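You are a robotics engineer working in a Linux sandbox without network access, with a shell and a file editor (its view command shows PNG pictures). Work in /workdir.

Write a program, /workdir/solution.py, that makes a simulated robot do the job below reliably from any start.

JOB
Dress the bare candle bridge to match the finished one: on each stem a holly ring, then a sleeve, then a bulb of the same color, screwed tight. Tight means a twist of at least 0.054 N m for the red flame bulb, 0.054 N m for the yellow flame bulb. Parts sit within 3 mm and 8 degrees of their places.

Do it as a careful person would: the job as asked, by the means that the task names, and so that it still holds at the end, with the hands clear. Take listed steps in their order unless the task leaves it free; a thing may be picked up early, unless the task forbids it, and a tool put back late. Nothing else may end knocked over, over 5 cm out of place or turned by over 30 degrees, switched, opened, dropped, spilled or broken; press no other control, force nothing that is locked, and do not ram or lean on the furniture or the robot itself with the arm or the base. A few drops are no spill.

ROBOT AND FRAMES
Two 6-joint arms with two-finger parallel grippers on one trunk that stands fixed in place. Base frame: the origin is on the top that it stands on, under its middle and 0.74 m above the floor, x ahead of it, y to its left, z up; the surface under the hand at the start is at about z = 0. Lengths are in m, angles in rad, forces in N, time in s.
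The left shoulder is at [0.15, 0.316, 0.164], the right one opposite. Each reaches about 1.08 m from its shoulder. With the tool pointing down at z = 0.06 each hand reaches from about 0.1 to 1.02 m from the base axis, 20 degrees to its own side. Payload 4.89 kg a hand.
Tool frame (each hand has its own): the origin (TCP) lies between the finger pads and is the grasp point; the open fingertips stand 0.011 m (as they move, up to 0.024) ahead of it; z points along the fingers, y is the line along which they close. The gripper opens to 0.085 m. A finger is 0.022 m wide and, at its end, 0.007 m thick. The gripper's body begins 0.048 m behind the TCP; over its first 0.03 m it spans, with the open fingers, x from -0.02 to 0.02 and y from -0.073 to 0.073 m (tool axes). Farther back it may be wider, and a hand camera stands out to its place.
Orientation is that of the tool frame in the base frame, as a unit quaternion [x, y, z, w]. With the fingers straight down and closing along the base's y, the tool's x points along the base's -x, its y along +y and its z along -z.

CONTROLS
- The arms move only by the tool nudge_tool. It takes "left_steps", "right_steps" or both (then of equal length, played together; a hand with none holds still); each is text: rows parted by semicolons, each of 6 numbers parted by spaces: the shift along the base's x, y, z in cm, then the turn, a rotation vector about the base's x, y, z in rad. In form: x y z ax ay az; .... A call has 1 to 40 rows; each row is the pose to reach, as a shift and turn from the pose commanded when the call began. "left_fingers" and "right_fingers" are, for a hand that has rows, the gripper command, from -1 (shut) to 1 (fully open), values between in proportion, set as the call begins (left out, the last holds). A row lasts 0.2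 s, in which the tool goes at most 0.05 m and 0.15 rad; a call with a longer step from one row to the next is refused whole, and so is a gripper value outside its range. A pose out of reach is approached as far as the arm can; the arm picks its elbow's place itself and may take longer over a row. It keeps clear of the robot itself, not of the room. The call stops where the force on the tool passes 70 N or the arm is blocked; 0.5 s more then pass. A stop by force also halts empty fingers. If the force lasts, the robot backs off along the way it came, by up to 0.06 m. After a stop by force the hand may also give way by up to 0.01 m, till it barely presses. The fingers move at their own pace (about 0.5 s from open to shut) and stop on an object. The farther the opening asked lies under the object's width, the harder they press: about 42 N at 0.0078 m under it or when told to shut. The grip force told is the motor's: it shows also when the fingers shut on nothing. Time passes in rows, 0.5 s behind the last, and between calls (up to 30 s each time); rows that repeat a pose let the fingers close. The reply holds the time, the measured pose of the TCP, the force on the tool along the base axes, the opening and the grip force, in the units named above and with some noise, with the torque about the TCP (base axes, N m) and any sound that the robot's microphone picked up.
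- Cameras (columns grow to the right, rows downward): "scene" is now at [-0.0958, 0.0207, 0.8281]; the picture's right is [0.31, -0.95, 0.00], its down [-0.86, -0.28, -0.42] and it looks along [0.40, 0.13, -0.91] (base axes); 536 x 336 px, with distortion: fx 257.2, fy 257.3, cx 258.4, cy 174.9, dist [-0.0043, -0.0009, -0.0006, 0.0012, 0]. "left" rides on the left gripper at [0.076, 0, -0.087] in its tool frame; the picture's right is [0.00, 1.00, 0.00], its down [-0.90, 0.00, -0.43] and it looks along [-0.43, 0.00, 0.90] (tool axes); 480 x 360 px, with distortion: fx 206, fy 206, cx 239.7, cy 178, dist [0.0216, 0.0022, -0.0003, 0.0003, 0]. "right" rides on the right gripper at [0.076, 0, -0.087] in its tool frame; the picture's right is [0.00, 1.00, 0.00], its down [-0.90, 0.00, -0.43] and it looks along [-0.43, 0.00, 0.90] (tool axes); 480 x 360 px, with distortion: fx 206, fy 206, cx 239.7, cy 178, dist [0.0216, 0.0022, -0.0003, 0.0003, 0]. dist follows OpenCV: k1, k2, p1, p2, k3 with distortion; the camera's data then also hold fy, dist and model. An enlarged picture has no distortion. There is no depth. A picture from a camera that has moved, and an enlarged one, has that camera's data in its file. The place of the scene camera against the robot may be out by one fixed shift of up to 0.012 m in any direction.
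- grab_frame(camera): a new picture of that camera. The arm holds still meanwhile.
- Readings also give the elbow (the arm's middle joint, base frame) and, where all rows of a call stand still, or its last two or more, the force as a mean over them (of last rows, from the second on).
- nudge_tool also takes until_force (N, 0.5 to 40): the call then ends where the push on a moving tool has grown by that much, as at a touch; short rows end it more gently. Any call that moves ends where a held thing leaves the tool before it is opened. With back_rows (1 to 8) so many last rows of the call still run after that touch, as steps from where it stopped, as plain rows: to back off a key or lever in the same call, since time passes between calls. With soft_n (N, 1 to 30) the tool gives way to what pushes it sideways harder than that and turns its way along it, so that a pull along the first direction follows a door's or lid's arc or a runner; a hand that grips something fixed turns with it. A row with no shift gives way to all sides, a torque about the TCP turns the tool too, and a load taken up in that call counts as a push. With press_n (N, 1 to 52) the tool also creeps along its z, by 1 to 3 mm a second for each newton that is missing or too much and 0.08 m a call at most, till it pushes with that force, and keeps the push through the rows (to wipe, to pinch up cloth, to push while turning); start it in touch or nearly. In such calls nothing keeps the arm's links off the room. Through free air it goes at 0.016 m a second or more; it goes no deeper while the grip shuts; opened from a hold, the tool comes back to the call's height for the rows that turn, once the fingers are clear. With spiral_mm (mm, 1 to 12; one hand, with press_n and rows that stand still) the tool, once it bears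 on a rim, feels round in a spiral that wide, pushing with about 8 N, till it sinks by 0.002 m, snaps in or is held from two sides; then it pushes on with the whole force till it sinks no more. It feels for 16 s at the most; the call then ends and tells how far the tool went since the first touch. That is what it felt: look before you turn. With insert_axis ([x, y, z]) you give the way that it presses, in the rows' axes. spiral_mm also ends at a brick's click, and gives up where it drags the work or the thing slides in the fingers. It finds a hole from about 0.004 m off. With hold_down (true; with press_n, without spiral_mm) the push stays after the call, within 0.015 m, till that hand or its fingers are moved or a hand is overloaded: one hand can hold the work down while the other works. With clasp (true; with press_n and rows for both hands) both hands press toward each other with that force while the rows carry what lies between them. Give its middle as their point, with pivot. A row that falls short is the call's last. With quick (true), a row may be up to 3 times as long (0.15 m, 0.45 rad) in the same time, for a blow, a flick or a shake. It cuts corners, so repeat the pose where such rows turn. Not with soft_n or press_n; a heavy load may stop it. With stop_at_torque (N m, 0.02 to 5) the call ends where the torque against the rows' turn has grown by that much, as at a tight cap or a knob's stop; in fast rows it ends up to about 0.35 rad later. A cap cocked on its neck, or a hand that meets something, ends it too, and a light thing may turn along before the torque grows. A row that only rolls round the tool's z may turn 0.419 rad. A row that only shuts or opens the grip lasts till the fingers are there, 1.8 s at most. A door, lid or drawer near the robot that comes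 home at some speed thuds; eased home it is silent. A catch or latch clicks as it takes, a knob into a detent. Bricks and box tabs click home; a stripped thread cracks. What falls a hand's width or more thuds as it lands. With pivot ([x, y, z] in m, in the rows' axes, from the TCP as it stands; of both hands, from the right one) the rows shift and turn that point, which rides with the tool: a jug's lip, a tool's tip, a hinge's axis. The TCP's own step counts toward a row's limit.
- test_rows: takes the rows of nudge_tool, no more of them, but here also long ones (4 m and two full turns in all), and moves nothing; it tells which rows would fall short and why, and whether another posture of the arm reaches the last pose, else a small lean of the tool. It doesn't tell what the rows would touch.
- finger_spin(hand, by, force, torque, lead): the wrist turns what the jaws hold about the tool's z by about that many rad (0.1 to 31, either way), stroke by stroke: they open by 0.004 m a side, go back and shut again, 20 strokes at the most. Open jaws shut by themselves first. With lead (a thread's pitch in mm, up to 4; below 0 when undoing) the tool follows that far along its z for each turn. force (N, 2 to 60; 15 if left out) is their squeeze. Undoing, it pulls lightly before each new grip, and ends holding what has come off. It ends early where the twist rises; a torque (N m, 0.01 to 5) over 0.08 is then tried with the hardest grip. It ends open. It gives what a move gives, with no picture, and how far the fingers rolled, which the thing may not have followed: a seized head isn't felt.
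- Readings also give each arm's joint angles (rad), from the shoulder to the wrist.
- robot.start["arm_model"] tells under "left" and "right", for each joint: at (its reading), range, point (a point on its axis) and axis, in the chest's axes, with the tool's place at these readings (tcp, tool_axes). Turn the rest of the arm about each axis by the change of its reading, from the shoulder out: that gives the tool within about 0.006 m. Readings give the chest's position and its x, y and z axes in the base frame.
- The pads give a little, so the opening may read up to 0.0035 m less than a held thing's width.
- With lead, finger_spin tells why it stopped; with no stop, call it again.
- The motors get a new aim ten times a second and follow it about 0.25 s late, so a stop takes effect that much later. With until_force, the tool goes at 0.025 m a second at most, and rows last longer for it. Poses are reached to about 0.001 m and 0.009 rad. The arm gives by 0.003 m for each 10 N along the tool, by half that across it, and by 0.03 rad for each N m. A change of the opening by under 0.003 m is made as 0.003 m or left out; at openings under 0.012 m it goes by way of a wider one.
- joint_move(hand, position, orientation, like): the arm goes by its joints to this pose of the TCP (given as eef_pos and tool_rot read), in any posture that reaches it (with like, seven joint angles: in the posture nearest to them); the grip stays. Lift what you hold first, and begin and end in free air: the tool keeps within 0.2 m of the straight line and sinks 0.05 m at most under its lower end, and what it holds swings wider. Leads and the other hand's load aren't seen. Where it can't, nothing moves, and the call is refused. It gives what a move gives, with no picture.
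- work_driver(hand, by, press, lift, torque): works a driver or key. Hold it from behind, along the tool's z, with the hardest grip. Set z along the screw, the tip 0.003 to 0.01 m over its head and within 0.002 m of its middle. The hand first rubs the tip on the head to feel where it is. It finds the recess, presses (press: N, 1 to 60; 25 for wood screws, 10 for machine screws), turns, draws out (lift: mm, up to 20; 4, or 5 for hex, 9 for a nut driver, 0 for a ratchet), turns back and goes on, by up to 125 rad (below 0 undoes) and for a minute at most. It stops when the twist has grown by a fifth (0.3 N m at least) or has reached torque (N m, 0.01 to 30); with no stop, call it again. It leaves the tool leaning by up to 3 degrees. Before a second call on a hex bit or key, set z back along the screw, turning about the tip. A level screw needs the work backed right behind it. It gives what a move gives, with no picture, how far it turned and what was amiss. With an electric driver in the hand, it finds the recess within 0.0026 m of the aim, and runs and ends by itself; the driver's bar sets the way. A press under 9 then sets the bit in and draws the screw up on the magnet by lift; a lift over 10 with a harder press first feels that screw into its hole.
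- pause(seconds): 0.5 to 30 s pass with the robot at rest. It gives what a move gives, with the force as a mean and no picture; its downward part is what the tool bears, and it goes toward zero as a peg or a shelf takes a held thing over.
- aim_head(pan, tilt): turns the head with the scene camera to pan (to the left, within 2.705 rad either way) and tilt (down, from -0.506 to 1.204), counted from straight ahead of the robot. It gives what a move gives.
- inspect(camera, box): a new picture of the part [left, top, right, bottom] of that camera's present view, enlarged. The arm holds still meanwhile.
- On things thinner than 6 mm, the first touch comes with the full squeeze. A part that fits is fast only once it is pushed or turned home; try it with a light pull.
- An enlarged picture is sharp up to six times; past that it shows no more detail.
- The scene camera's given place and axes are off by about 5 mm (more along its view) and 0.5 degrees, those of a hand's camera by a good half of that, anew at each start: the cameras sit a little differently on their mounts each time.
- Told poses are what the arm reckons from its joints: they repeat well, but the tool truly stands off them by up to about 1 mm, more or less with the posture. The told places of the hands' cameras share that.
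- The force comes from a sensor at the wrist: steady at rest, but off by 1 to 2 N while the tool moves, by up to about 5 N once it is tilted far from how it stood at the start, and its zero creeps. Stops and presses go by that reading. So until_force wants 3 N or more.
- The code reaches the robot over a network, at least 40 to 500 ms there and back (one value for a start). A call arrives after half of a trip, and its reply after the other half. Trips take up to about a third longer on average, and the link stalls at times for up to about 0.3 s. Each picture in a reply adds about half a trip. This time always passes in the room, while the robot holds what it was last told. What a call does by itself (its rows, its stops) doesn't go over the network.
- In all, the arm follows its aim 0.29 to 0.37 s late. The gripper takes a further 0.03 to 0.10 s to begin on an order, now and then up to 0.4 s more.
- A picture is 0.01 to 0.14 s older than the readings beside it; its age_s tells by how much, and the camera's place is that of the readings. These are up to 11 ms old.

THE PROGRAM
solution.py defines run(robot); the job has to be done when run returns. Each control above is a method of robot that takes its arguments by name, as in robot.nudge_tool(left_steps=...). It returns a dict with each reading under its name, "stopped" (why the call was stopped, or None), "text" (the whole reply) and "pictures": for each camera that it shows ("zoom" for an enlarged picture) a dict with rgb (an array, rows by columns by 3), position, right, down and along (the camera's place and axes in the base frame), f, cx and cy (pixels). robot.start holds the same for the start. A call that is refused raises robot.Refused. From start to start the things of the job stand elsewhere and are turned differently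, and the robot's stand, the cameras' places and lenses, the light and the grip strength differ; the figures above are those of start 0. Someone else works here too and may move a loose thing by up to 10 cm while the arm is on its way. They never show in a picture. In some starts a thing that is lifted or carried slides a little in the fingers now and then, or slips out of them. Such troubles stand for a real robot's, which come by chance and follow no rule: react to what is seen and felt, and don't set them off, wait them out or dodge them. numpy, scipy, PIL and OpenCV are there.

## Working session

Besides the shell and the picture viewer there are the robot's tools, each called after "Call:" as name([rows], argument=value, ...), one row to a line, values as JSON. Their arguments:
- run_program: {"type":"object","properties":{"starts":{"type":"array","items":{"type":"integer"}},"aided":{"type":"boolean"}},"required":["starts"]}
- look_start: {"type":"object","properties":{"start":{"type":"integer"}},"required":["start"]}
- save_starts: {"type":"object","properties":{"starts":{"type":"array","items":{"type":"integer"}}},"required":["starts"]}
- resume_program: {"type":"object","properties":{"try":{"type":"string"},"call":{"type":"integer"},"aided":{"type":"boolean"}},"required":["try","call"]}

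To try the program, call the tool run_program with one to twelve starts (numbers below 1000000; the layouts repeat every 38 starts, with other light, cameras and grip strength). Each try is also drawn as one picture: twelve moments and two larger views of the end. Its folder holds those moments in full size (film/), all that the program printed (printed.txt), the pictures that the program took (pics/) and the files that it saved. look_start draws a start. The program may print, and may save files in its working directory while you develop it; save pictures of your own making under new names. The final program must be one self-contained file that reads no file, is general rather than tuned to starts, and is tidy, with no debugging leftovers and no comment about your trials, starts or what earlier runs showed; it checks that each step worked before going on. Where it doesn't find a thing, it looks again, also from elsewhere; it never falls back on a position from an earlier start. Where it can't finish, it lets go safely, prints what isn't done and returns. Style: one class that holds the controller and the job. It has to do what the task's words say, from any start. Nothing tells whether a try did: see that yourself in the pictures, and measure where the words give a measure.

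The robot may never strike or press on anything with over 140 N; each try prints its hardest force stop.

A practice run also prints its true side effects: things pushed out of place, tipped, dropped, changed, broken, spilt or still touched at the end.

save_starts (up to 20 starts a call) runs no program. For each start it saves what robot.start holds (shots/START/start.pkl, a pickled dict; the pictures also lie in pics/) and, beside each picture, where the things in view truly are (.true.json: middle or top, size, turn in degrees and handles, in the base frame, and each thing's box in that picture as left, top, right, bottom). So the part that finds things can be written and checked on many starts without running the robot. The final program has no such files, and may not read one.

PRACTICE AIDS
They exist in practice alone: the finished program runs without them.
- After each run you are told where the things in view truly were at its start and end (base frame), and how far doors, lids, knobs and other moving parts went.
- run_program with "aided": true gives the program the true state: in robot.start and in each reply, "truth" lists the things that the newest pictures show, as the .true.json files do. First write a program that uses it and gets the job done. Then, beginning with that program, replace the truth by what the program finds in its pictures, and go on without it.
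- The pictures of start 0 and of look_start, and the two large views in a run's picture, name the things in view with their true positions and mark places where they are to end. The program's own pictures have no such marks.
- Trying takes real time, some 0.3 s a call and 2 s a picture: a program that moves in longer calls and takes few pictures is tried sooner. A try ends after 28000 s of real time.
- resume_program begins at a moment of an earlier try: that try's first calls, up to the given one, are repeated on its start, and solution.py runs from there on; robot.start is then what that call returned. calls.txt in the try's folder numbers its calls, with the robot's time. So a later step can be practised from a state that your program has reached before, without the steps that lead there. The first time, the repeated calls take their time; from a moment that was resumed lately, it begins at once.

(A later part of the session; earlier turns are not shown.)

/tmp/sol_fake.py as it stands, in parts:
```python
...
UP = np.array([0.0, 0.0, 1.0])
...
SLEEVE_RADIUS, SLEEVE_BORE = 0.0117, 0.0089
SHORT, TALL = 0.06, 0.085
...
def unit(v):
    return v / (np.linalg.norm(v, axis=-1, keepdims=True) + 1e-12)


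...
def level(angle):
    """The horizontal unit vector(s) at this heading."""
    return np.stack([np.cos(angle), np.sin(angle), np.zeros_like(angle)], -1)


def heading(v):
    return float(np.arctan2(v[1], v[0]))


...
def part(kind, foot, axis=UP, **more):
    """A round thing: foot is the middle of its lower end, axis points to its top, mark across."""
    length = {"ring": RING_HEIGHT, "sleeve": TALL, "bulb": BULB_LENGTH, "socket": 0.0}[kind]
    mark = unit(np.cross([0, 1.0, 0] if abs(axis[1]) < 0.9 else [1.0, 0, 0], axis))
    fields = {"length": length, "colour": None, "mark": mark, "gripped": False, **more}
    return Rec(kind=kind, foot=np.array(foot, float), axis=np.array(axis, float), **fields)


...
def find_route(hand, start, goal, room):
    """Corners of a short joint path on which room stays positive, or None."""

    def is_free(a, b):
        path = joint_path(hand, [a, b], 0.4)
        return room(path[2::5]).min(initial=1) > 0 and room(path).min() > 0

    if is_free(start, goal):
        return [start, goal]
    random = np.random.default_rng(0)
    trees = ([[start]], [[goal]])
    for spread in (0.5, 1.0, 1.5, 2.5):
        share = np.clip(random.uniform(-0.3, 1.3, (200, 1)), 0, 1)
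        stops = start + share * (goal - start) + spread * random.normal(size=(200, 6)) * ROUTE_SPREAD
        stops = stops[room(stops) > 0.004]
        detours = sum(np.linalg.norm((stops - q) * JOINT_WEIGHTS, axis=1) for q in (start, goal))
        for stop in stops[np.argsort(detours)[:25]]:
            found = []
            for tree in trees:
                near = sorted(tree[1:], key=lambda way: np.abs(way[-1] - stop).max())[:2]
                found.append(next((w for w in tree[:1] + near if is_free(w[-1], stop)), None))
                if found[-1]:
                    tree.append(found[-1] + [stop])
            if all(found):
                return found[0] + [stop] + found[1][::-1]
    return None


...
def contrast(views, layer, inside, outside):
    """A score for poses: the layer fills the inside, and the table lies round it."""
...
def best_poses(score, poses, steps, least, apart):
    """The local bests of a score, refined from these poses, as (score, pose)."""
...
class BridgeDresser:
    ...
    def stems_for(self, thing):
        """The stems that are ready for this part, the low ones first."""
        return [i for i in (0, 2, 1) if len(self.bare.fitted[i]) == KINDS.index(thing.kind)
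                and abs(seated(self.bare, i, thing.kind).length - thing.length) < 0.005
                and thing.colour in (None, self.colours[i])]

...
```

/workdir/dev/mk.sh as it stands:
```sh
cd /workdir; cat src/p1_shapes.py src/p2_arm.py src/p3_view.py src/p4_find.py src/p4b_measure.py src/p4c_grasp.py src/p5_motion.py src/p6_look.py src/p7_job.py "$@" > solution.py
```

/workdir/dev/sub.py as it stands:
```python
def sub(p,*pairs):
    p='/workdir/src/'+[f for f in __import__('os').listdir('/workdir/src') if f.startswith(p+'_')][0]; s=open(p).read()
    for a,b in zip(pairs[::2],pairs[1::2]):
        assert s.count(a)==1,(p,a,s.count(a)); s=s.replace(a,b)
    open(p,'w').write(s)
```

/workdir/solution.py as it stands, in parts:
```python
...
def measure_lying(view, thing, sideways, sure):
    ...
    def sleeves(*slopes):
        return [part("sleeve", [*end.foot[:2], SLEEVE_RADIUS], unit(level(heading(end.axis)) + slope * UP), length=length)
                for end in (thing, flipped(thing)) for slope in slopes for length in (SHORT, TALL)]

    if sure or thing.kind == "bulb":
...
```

```bash
cd /workdir && cat src/p7_job.py
```

```text
    # ------------------------------------------------------------ planning

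    def stems_for(self, thing):
        """The stems that are ready for this part, the low ones first."""
        return [i for i in (0, 2, 1) if len(self.bare.fitted[i]) == KINDS.index(thing.kind)
                and abs(seated(self.bare, i, thing.kind).length - thing.length) < 0.005
                and thing.colour in (None, self.colours[i])]

    def stem_poses(self, hand, held, index):
        """Tool poses that hold a part at the mouth of a stem; order lists those with room, the best first.

        Where the fingers have no room at the seat, the part is to slide the last bit by itself.
        """
        top, gap = stem_top(self.bare, index), WIDTH[held.kind]
        places, axes = poses_for(held, top + held.length / 2 * UP)
        seen = self.ranked(hand, [looking_past(held, places, axes)], axes, gap, load=thing_balls(held))
        for last_bit in (0.0, 0.02):
            depth = top[2] - seated(self.bare, index, held.kind).foot[2] - max(last_bit, 0.006)
            stages = lifted(places, -depth, 0.04, -depth / 2, 0.0)
            order = [i for i in self.ranked(hand, stages, axes, gap + PLAY) if i in seen]
            if len(order) > 1 or held.kind != "ring":
                break
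        return Rec(places=places, axes=axes, order=order, last_bit=last_bit)

    def free_grasps(self, hand, thing, grasps):
        """Indices of the grasps for which this hand has room, the best first."""
        places, axes, above = (stacked(grasps, field) for field in ("place", "axes", "above"))
        stages = [places, places + 0.012 * UP, (places + above) / 2, *lifted(above, 0.0, 0.025, 0.05)]
        openings, penalty, order = stacked(grasps, "opening"), stacked(grasps, "penalty"), []
        for opening in np.unique(openings):
            group = np.nonzero(openings == opening)[0]
            order += list(group[self.ranked(
                hand, [stage[group] for stage in stages], axes[group], opening, penalty[group], thing)])
        return order

    def plan(self, thing):
        """The most useful way to take a part: a hand, grasps in order, and what they allow."""
        if thing.kind == "ring" and is_lying(thing):
            return None
        grasps, plans = grasps_of(thing), []
        for hand in (self.hand, OTHER[self.hand]):
            order = self.free_grasps(hand, thing, grasps)
            direct = [i for i in order if grasps[i].use == TO_STEM]
            for i in direct[:4]:
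                held = as_held(thing, grasps[i].place, grasps[i].axes)
                if any(len(self.stem_poses(hand, held, index).order) > 1 for index in self.stems_for(thing)):
                    return Rec(hand=hand, order=[i] + [j for j in direct if j != i], use=TO_STEM)
            standing = [i for i in order if grasps[i].use == TO_STAND]
            plans += [Rec(hand=hand, order=indices, use=use)
                      for use, indices in ((TO_STAND, standing), (TO_MOVE, order)) if indices]
        return max(plans, key=lambda plan: (plan.use, -grasps[plan.order[0]].opening), default=None)

    def choose(self, kind):
        """The part to take next, with its plan; it may be one that lies in the way."""
        wanted = [thing for thing in self.parts if thing.kind == kind]
        fitting = [thing for thing in wanted if self.stems_for(thing)]
        options = [(thing, plan) for thing in fitting or wanted if (plan := self.plan(thing))]
        if options:
            return max(options, key=lambda option: (
                option[0].score > 0.3, self.stems_for(option[0]) != [1], option[1].use, option[1].hand == self.hand))
        for blocked in fitting:
            for thing in sorted(self.parts, key=lambda t: np.linalg.norm(middle(t) - middle(blocked)))[1:]:
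                near = distance_between(thing_balls(thing), thing_balls(blocked)) < 0.05
                if near and (plan := self.plan(thing)):
                    return thing, plan
            if is_lying(blocked):
                return blocked, Rec(hand="left" if blocked.foot[1] > 0 else "right")
        self.outdated = True
        raise Failed(f"no {kind} that is still needed was found within reach")

    # ------------------------------------------------------------ handling parts

    def forget(self, thing):
        self.parts = [other for other in self.parts if other is not thing]

    def examine(self, thing):
        """Looks at a part and its neighbours from above, and measures it closely."""
        self.look_round(middle(thing))
        near = [other for other in self.parts
                if other.kind == thing.kind and np.linalg.norm((middle(other) - middle(thing))[:2]) < 0.03]
        if not near:
            raise Failed(f"the {thing.kind} is no longer where it was")
        guess = min(near, key=lambda other: np.linalg.norm(middle(other) - middle(thing)))
        view = self.close_up(guess, 0.03 if guess.kind == "sleeve" else 0.02)
        thing = grounded(view, measure_loose(view, guess))
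        self.forget(guess)
        if thing.score < 0.4:
            raise Failed(f"what looked like a {thing.kind} is none")
        self.parts.append(thing)
        return thing

    def pick(self, thing, plan):
        """Takes a part with the first of the planned grasps that can be reached, and lifts it."""
        grasps = grasps_of(thing)
        opening = grasps[plan.order[0]].opening
        order = [i for i in plan.order if grasps[i].opening == opening]
        i = self.go_to_any(stacked(grasps, "above"), stacked(grasps, "axes"), order, opening)
        view = self.close_up(thing)
        seen = grounded(view, measure_loose(view, thing, 0.002, sure=True))
        if seen.score < 0.4 or seen.axis @ thing.axis < 0.9:
            raise Failed(f"the {thing.kind} is no longer where it was")
        grasp = grasps_of(seen)[i]
        if not self.feel(grasp.place + 0.012 * UP, grasp.axes, shift=0.02, until_force=10):
            self.feel(grasp.place, grasp.axes, shift=0.006, until_force=8)
        is_down = self.pose()[0][2] < grasp.place[2] + 0.003
        if is_down:
            self.set_fingers(grasp.width - SQUEEZE)
        place, axes = self.pose()
        if is_down and -0.003 < self.gap() - grasp.width < opening - grasp.width - 0.004:
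            self.forget(thing)
            self.held = changed(as_held(seen, place, axes), width=grasp.width, up=axes[2],
                                origin=middle(seen), use=plan.use, tries=0)
        else:
            self.set_fingers(opening)
        self.rise(0.012, shift=0.01)
        self.slide(grasp.above)
        if not self.held:
            raise Failed(f"the fingers did not get hold of the {thing.kind}")

    def roll_aside(self, thing):
        """Rolls a lying part, or topples a ring on edge, to its freer side with the shut fingertips."""
        others = self.scene(self.hand, without=thing).things
        across = thing.axis if thing.kind == "ring" else unit(np.cross(UP, thing.axis))
        way = max(across, -across, key=lambda way: distance_between(thing_balls(moved(thing, 0.02 * way)), others))
        crown = middle(thing) + 0.002 * way + (girth_radius(thing) + fingertip(0)) * UP
        places = np.tile(crown, (len(YAWS), 1))
        axes = np.array([tool_down(heading(way) + yaw) for yaw in YAWS])
        stages = lifted(places, 0.008, 0.03, 0.07) + lifted(places + 0.028 * way, 0.008)
        for hand in (self.hand, OTHER[self.hand]):
            if order := self.ranked(hand, stages, axes, 0.0, np.abs(np.sin(YAWS)), thing):
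                self.use(hand)
                break
        i = self.go_to_any(places + 0.03 * UP, axes, order, 0.0)
        for stroke in range(3):
            place = crown + 0.007 * stroke * way
            self.slide(place + 0.007 * UP, axes[i], shift=0.015)
            if not self.feel(place - 0.004 * UP, axes[i], shift=0.002, until_force=3):
                break
            self.slide(self.pose()[0] + 0.014 * way - 0.0007 * UP, axes[i], shift=0.003)
            self.rise(0.008, shift=0.004)
            self.forget(thing)
            thing = moved(thing, 0.007 * way)
            self.parts.append(thing)

    def fetch(self, kind):
        """Picks up the part that is to be handled next, or makes room for the fingers."""
        thing, plan = self.choose(kind)
        self.use(plan.hand)
        thing = self.examine(thing)
        plan = self.plan(thing)
        if plan:
            self.use(plan.hand)
            self.pick(thing, plan)
        elif is_lying(thing):
            self.roll_aside(thing)
        else:
            raise Failed(f"there is no room to take the {thing.kind}")

    def measure_held(self):
        """Looks how the part lies between the fingers now; tells whether it could be made out."""
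        view = self.close_up(moved(self.held, *self.pose()), 0.008)
        seen = moved(self.held, view.tool_place, view.tool_axes)
        for _ in range(3):
            guess, seen = seen, measure_held(view, seen)
            if np.linalg.norm(seen.foot - guess.foot) < 0.0015:
                break
        if seen.score > 0.35:
            self.held = as_held(seen, view.tool_place, view.tool_axes)
        return seen.score > 0.35

    def release(self):
        self.held = None
        self.set_fingers(self.gap() + PLAY)

    def free_spots(self, near):
        """Places on the bare table with room round them and not used before, the nearest first."""
        x, y = np.mgrid[0.15:self.wall - 0.15:0.035, -0.42:0.43:0.035]
        spots = np.column_stack([x.ravel(), y.ravel(), np.zeros(x.size)])
        spots = spots[evidence(self.views, "table", spots[:, None] + circle(0.04, 0.0)) > 0.7]
        cloud = np.vstack([self.scene(self.hand).things, balls([*SHOULDER.values()], 0.12)]
                          + [balls(spot, 0.0) for spot in self.used_spots])
        room = (np.linalg.norm(spots[:, None, :2] - cloud[:, :2], axis=-1) - cloud[:, 3]).min(1)
        cost = np.linalg.norm(spots - near, axis=1) - 6 * np.minimum(room, 0.09)
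        return [spots[i] for i in np.argsort(cost) if room[i] > 0.05]

    def set_down(self):
        """Puts the held part on a free spot, if possible one from which it can go to its stem."""
        held = self.held
        up, height = resting(held)
        enough = TO_STEM if held.kind == "bulb" or up @ held.axis > 0.2 else TO_STAND
        options = []
        for spot in self.free_spots(held.origin)[:30]:
            places, axes = poses_for(held, spot + height * UP, up)
            order = self.ranked(self.hand, lifted(places, 0.003, 0.025, 0.05, 0.1), axes, held.width + PLAY)
            for i in order[:12:2] if abs(up @ held.axis) < 0.2 else order[:1]:
                plan = self.plan(settled(moved(held, places[i], axes[i])))
                options.append((plan.use if plan else -1, spot, places[i], axes[i]))
            if options and (max(option[0] for option in options) >= enough or not self.stems_for(held)):
                break
        if not options:
            raise Failed(f"there is no free spot for the {held.kind}")
        _, spot, place, axes = max(options, key=lambda option: option[0])
        self.used_spots.append(spot)
        self.travel(inverse_kinematics(self.hand, place + 0.05 * UP, axes))
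        if held.width == WIDTH[held.kind] and held.up @ held.axis > -0.7:
            self.measure_held()
        axes = turn_between(axes @ resting(self.held)[0], UP) @ axes
        place = spot + height * UP - axes @ middle(self.held)
        if not self.feel(place + 0.012 * UP, axes, shift=0.025, until_force=6):
            self.feel(place - 0.004 * UP, axes, shift=0.002, until_force=3)
        self.parts.append(settled(moved(self.held, *self.pose())))
        self.release()
        self.rise(0.05, shift=0.02)

    # ------------------------------------------------------------ dressing a stem

    def locate_stem(self, index):
        top = stem_top(self.bare, index)
        socket = measure_socket(self.close_up(part("socket", top), 0.009), top)
        if socket.score < 0.35:
            self.outdated = True
            raise Failed("the stem is no longer where it was")
        self.bare.foot = self.bare.foot + socket.foot - top
        return socket.foot

    def lower_onto(self, mouth, axes):
        """Lowers the held part onto a stem or into its socket; tells whether it went on."""

        def depth():
            return mouth[2] - self.pose()[0][2]

        self.slide(mouth + 0.012 * UP, axes, shift=0.02)
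        touched = (self.feel(mouth + 0.003 * UP, axes, shift=0.004, until_force=8)
                   or self.feel(mouth - 0.011 * UP, axes, shift=0.002, until_force=6))
        if self.held.kind != "bulb":
            return depth() > 0.006
        if touched and 0.0015 < depth() < 0.004:
            self.feel(mouth - 0.007 * UP, axes, shift=0.001, until_force=10)
        if touched and 0.004 < depth() < 0.0095:
            return True
        place = self.pose()[0]
        caught = self.feel(place + 0.006 * UP, axes, shift=0.001, until_force=5)
        if caught:
            self.slide(place, axes, shift=0.002)
        return bool(caught)

    def enter(self, index, poses):
        """Brings the lower end of the held part onto a stem; returns the tool's place at its mouth."""
        self.go_to_any(looking_past(self.held, poses.places, poses.axes), poses.axes, poses.order)
        for aim in (0.0, -0.0012, 0.0012, -0.0024, 0.0024):
            if not self.measure_held():
                raise Failed(f"the {self.held.kind} could not be made out in the fingers")
            top, axes = self.locate_stem(index), self.pose()[1]
            axes = turn_between(axes @ self.held.axis, UP) @ axes
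            mouth = top - axes @ self.held.foot + aim * level(heading(axes[:, 2]))
            if self.lower_onto(mouth, axes):
                return mouth
            self.slide(mouth + 0.012 * UP, axes, shift=0.01, until_force=8)
            self.slide(looking_past(self.held, mouth, axes), axes)
        raise Failed(f"the {self.held.kind} does not go onto its stem")

    def slip_on(self, index, poses):
        """Puts the held ring or sleeve over a stem and down to its seat."""
        mouth, kind = self.enter(index, poses), self.held.kind
        seat = seated(self.bare, index, kind)
        place = mouth - (STEM_TOPS[index] - seat.foot[2]) * UP
        for _ in range(3):
            touched = self.feel(place + max(poses.last_bit, 0.008) * UP, shift=0.005, until_force=10)
            if not touched and not poses.last_bit:
                self.feel(place - 0.003 * UP, shift=0.002, until_force=5)
            self.release()
            self.slide(mouth + 0.03 * UP if kind == "ring" else place + 0.04 * UP)
            seen = measure_fitted(self.close_up(seat), seat)
            short = seen.foot[2] - seat.foot[2]
            if seen.score < 0.4:
                break
            if short < 0.0025:
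                self.bare.fitted[index].append(kind)
                return
            self.slide(place + short * UP, shift=0.01, until_force=8)
            self.set_fingers(WIDTH[kind] - SQUEEZE)
        self.set_fingers(WIDTH[kind] + PLAY)
        self.outdated = True
        raise Failed(f"the {kind} was not seen on its seat")

    def stand_in(self, index, poses):
        """Stands the held bulb in a socket."""
        self.enter(index, poses)
        self.release()
        self.bare.fitted[index].append("bulb")
        self.screwed[index] = 0.0
        self.rise(0.04, shift=0.015)

    def deliver(self):
        """Takes the held part to a stem that is ready for it, or else to the table."""
        self.held.tries += 1
        if self.held.use == TO_STEM and self.held.tries < 3:
            for index in self.stems_for(self.held):
                poses = self.stem_poses(self.hand, self.held, index)
                if poses.order:
                    return (self.stand_in if self.held.kind == "bulb" else self.slip_on)(index, poses)
        return self.set_down()

    def twist_after(self, angle):
        """Rolls the tool by this angle, and reads the torque about the upright."""
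        place, axes = self.pose()
        self.follow(np.array([place] * 3), np.array([axes @ turn(angle * UP)] * 3))
        return self.reading[f"{self.hand}_torque"][2]

    def try_twist(self):
        """Turns the bulb on in small steps with a firm grip; returns the twist that it then holds."""
        slack, twists = np.median([self.twist_after(0) for _ in range(3)]), []
        self.set_fingers(WIDTH["bulb"] - SQUEEZE)
        for _ in range(24):
            twists.append(self.twist_after(0.02) - slack)
            if twists[-1] > TWIST_WANTED:
                twists += [self.twist_after(0) - slack for _ in range(2)]
                if np.median(twists[-3:]) > TWIST_WANTED:
                    break
        self.set_fingers(WIDTH["bulb"] + PLAY)
        return np.median(twists[-3:])

    def spin(self, index, angle):
        """Turns the bulb in or out along its thread; tells whether the twist ended that."""
        reply = self.call("finger_spin", hand=self.hand, by=angle, torque=0.07 if angle > 0 else 0.3,
                          lead=np.copysign(2000 * np.pi * (THREAD_END - THREAD_START) / THREAD_ANGLE, angle))
        self.screwed[index] += np.copysign(reply["fingers rolled"], angle)
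        return "twist" in reply["text"]

    def tighten(self, index):
        """Takes a bulb that stands in its socket from above and screws it tight."""
        depth = np.interp(self.screwed[index], [0, THREAD_ANGLE], [THREAD_START, THREAD_END])
        bulb = part("bulb", stem_top(self.bare, index) - depth * UP)
        axes = np.array([tool_down(yaw) for yaw in YAWS])
        places = np.tile(bulb.foot + 0.042 * UP, (len(YAWS), 1))
        for hand in (self.hand, OTHER[self.hand]):
            roll = np.nan_to_num(inverse_kinematics(hand, places, axes)[:, 5])
            order = self.ranked(hand, lifted(places, 0.0, 0.02, 0.06), axes, WIDTH["bulb"] + PLAY, np.abs(roll))
            if order:
                self.use(hand)
                break
        i = self.go_to_any(places + 0.06 * UP, axes, order, WIDTH["bulb"] + PLAY)
        seen = measure_fitted(self.close_up(bulb), bulb)
        if seen.score < 0.38 or seen.axis[2] < np.cos(0.2):
            self.bare.fitted[index].pop()
            self.outdated = True
            raise Failed("the bulb does not stand in its socket")
        self.slide(places[i], axes[i], shift=0.015, until_force=8)
        for _ in range(6):
            left = 1.3 * THREAD_ANGLE - self.screwed[index]
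            if left < 1:
                break
            if self.spin(index, min(10.0, left)) and (twist := self.try_twist()) > 1.3 * TWIST_NEEDED:
                if self.screwed[index] > 0.6 * THREAD_ANGLE:
                    self.tight[index] = True
                    print(f"The bulb on stem {index + 1} is tight at {twist:.2f} N m.")
                    return
                self.spin(index, -self.screwed[index])
                self.feel(places[i] - 0.002 * UP, shift=0.002, until_force=5)
                self.set_fingers(WIDTH["bulb"] + PLAY)
        self.screwed[index] = THREAD_ANGLE
        raise Failed("the bulb did not get tight")

    # ------------------------------------------------------------ the job

    def missing(self):
        fitted = self.bare.fitted if self.bare else [[]] * 3
        return [(kind, index) for kind in KINDS for index in range(3) if kind not in fitted[index]]

    def step(self):
        """Does the next thing that the job needs."""
        if self.outdated:
            return self.survey()
        for hand in (self.hand, OTHER[self.hand]):
            if not self.mount[hand].any():
                self.use(hand)
                return self.calibrate()
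        if self.held:
            return self.deliver()
        for index in range(3):
            if "bulb" in self.bare.fitted[index] and not self.tight[index]:
                return self.tighten(index)
        return self.fetch(self.missing()[0][0])

    def withdraw(self):
        """Lets go of a part that is still held, and takes both arms out of the way."""
        if self.held:
            try:
                self.set_down()
            except Failed:
                if self.held:
                    self.feel(self.pose()[0] * [1, 1, 0], shift=0.005, until_force=3)
                    self.release()
        self.park()

    def run(self):
        least_left, steps = np.inf, 0
        while not all(self.tight) and steps < PATIENCE:
            try:
                self.step()
            except Failed as failure:
                print(f"Trying again: {failure}.")
            left = len(self.missing()) + self.tight.count(False)
            least_left, steps = min(least_left, left), 0 if left < least_left else steps + 1
        try:
            self.withdraw()
        except Failed as failure:
            print(f"The hand could not be taken away: {failure}.")
        for kind, index in self.missing():
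            print(f"Not done: the {kind} on stem {index + 1}.")
        for index in np.nonzero(np.logical_not(self.tight))[0]:
            print(f"Not done: screwing tight the bulb on stem {index + 1}.")


def run(robot):
    BridgeDresser(robot).run()
```

```bash
cd /workdir && cat > /tmp/e.py <<'EOF'
exec(open('/workdir/dev/sub.py').read())
sub('p4_', '''    found = []
    for value, pose in best_poses(contrast([view], "glass", inside, outside), poses, [0.003, 0.003, 0.13], 0.6, 0.02):
''', '''    score, found = contrast([view], "glass", inside, outside), []
    for value, pose in best_poses(score, poses, [0.003, 0.003, 0.13], 0.6, 0.02):
''')
sub('p4b', '''        return [part("sleeve", [*end.foot[:2], SLEEVE_RADIUS], unit(level(heading(end.axis)) + slope * UP), length=length)
                for end in (thing, flipped(thing)) for slope in slopes for length in (SHORT, TALL)]
''', '''        ends = [([*end.foot[:2], SLEEVE_RADIUS], level(heading(end.axis))) for end in (thing, flipped(thing))]
        return [part("sleeve", foot, unit(along + slope * UP), length=length)
                for foot, along in ends for slope in slopes for length in (SHORT, TALL)]
''')
sub('p7', '''        if options:
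            return max(options, key=lambda option: (
                option[0].score > 0.3, self.stems_for(option[0]) != [1], option[1].use, option[1].hand == self.hand))
''', '''        if options:
            ranks = [(thing.score > 0.3, self.stems_for(thing) != [1], plan.use, plan.hand == self.hand)
                     for thing, plan in options]
            return options[ranks.index(max(ranks))]
''')
EOF
cat dev/sub.py; python3 /tmp/e.py; sh dev/mk.sh; cp solution.py /tmp/sol_fake.py; awk 'length>115' solution.py; timeout 500 python3 dev/fake.py 4 9 23 2>&1 | tail -20
```

```text
def sub(p,*pairs):
    p='/workdir/src/'+[f for f in __import__('os').listdir('/workdir/src') if f.startswith(p+'_')][0]; s=open(p).read()
    for a,b in zip(pairs[::2],pairs[1::2]):
        assert s.count(a)==1,(p,a,s.count(a)); s=s.replace(a,b)
    open(p,'w').write(s)
    for value, pose in best_poses(contrast([view], "glass", inside, outside), poses, [0.003, 0.003, 0.13], 0.6, 0.02):
        return [part("sleeve", [*end.foot[:2], SLEEVE_RADIUS], unit(level(heading(end.axis)) + slope * UP), length=length)
                option[0].score > 0.3, self.stems_for(option[0]) != [1], option[1].use, option[1].hand == self.hand))
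The bulb on stem 1 is tight at 0.15 N m.
The bulb on stem 2 is tight at 0.15 N m.
The bulb on stem 3 is tight at 0.15 N m.
== 4 cpu 12 robot 535 pics 92 picks 10
The bulb on stem 2 is tight at 0.15 N m.
The bulb on stem 1 is tight at 0.15 N m.
The bulb on stem 3 is tight at 0.15 N m.
== 9 cpu 17 robot 548 pics 96 picks 11
The bulb on stem 1 is tight at 0.15 N m.
The bulb on stem 3 is tight at 0.15 N m.
The bulb on stem 2 is tight at 0.15 N m.
== 23 cpu 13 robot 553 pics 92 picks 10Traceback (most recent call last):
  File "/tmp/e.py", line 2, in <module>
    sub('p4_', '''    found = []
    ~~~^^^^^^^^^^^^^^^^^^^^^^^^^
        for value, pose in best_poses(contrast([view], "glass", inside, outside), poses, [0.003, 0.003, 0.13], 0.6, 0.02):
        ^^^^^^^^^^^^^^^^^^^^^^^^^^^^^^^^^^^^^^^^^^^^^^^^^^^^^^^^^^^^^^^^^^^^^^^^^^^^^^^^^^^^^^^^^^^^^^^^^^^^^^^^^^^^^^^^^^
    ''', '''    score, found = contrast([view], "glass", inside, outside), []
    ^^^^^^^^^^^^^^^^^^^^^^^^^^^^^^^^^^^^^^^^^^^^^^^^^^^^^^^^^^^^^^^^^^^^^^^^^
        for value, pose in best_poses(score, poses, [0.003, 0.003, 0.13], 0.6, 0.02):
        ^^^^^^^^^^^^^^^^^^^^^^^^^^^^^^^^^^^^^^^^^^^^^^^^^^^^^^^^^^^^^^^^^^^^^^^^^^^^^
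    ''')
    ^^^^
  File "<string>", line 2, in sub
IndexError: list index out of range
```

```bash
cd /workdir && sed -i "s/sub('p4_'/sub('p4'/" /tmp/e.py && python3 /tmp/e.py; sh dev/mk.sh; cp solution.py /tmp/sol_fake.py; awk 'length>115' solution.py; timeout 500 python3 dev/fake.py 4 9 33 2>&1 | tail -20; cat dev/log.py
```

```text
The bulb on stem 1 is tight at 0.15 N m.
The bulb on stem 2 is tight at 0.15 N m.
The bulb on stem 3 is tight at 0.15 N m.
== 4 cpu 12 robot 535 pics 92 picks 10
The bulb on stem 2 is tight at 0.15 N m.
The bulb on stem 1 is tight at 0.15 N m.
The bulb on stem 3 is tight at 0.15 N m.
== 9 cpu 15 robot 548 pics 96 picks 11
The bulb on stem 1 is tight at 0.15 N m.
The bulb on stem 2 is tight at 0.15 N m.
The bulb on stem 3 is tight at 0.15 N m.
== 33 cpu 19 robot 558 pics 92 picks 10
# DEV
import pickle,sys,traceback,time
np.set_printoptions(precision=4,suppress=True,linewidth=200)
_LOG=open('log.txt','w'); _PICS=[]; _FITS=[]; _STATES={}; _E=[]
def note(*a): print('%6.1f'%_E[0].reading['time_s'],*a,file=_LOG,flush=True)
def mm(v): return np.round(1000*np.asarray(v),1).tolist()
_print=print
def print(*a,**k):
    if 'file' in k: return _print(*a,**k)
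    _print(*a); note('PRINT',*a)
def _wrap(name):
    f=globals()[name]
    def g(view,thing,*a,**k):
        out=f(view,thing,*a,**k); who=sys._getframe(1).f_code.co_name
        if who!='find_parts':
            t0=part('socket',thing) if name=='measure_socket' else thing
            _FITS.append(dict(fn=name,who=who,pic=view.index,before=vars(t0),after=vars(out),args=(a,k)))
            if who!='calibrate':
                R=view.tool_axes.T if name=='measure_held' else np.eye(3)
                note('  fit',who,out.kind,'pic',view.index,'score %.2f'%out.score,'at',mm(middle(out)),'dfoot',mm(R@(out.foot-t0.foot)),'daxis %.1f'%np.degrees(np.arccos(np.clip(out.axis@t0.axis,-1,1))),'z %.3f'%out.axis[2])
        return out
    globals()[name]=g
for _n in('measure_loose','measure_held','measure_socket','measure_fitted'): _wrap(_n)
class Exp(BridgeDresser):
    n=0
    def call(s,control,**a):
        r=super().call(control,**a); s.n+=1; h=s.hand
        extra=[x for x in r['text'].split('\n') if x and not x.startswith(('left_','right_','chest','head','time_s','right joint','left joint'))] if control!='inspect' else []
        if control!='inspect' and (extra or 'until_force' in a or any(f.name in('twist_after','set_fingers') for f in traceback.extract_stack())):
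            who=[f.name for f in traceback.extract_stack() if f.name not in('play','follow','feel','slide','call','g','rise')][-1]
            note('  #%d'%s.n,who,'p',mm(s.pose()[0]),'F',np.round(r[h+'_wrist_force'],1).tolist(),'Tz',r[h+'_torque'][2],'gap',r[h+'_finger_gap'],*[x[:130] for x in extra])
        return r
    def step(s):
        _STATES[s.n]=pickle.dumps({k:v for k,v in vars(s).items() if k not in('robot','reading','views')})
        return super().step()
    def picture(s,box):
        v=super().picture(box); v.index=len(_PICS); p=dict(v.picture); p['rgb']=cv2.imencode('.png',p['rgb'])[1]
        _PICS.append(dict(pic=p,mount=s.mount[s.hand],hand=s.hand,q={h:s.joints(h) for h in HANDS},gap=s.gap(),wide=tuple(box)==WIDE_BOX,t=s.reading['time_s'],offset=s.offset[s.hand]))
        return v
def _trace(name):
    f=getattr(BridgeDresser,name)
    def g(s,*a,**k):
        note('#%d'%s.n,name,s.hand,*[x if not isinstance(x,Rec) else (x.kind,x.colour,x.length,mm(middle(x)),x.axis.round(2).tolist()) for x in a if not hasattr(x,'order') and not isinstance(x,np.ndarray)])
        out=f(s,*a,**k)
        if name=='survey':
            note('  bare',mm(s.bare.foot),round(s.bare.yaw,2),round(getattr(s.bare,"score",9),2),'fin',mm(s.finished.foot),round(s.finished.score,2),s.colours,'boards',len(s.boards))
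            for x in s.parts: note('  part',x.kind,x.colour,x.length,mm(middle(x)),x.axis.round(2).tolist(),round(x.score,2))
        if name=='calibrate': note('  mount',mm(s.mount[s.hand]),'bare',mm(s.bare.foot))
        if name=='lower_onto': note('  depth',mm(a[0][2]-s.pose()[0][2]),out,'off',mm((s.pose()[0]-a[0])@level(heading(a[1][:,2]))))
        return out
    setattr(Exp,name,g)
for _n in('survey','calibrate','examine','pick','set_down','lower_onto','slip_on','stand_in','tighten','roll_aside','check_stems'): _trace(_n)
def run(robot):
    e=Exp(robot); _E.append(e)
    try:
        if 'STATES' in globals():
            t=min(STATES,key=lambda t:abs(t-robot.start['time_s'])); vars(e).update(pickle.loads(STATES[t]))
            if 'pictures' in STATES_EXTRA: robot.start['pictures']={**robot.start.get('pictures',{}),**{h:dict(STATES_EXTRA['pictures'][h],rgb=np.zeros((360,480,3),'u1')) for h in HANDS}}
        globals().get('experiment',Exp.run)(e)
    except Exception: print(traceback.format_exc())
    note('END cpu',time.process_time())
    pickle.dump(dict(pics=_PICS,fits=_FITS,states=_STATES),open('log.pkl','wb'))
```

```bash
cd /workdir && sh dev/mk.sh dev/log.py
```

```text
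(no output)
```

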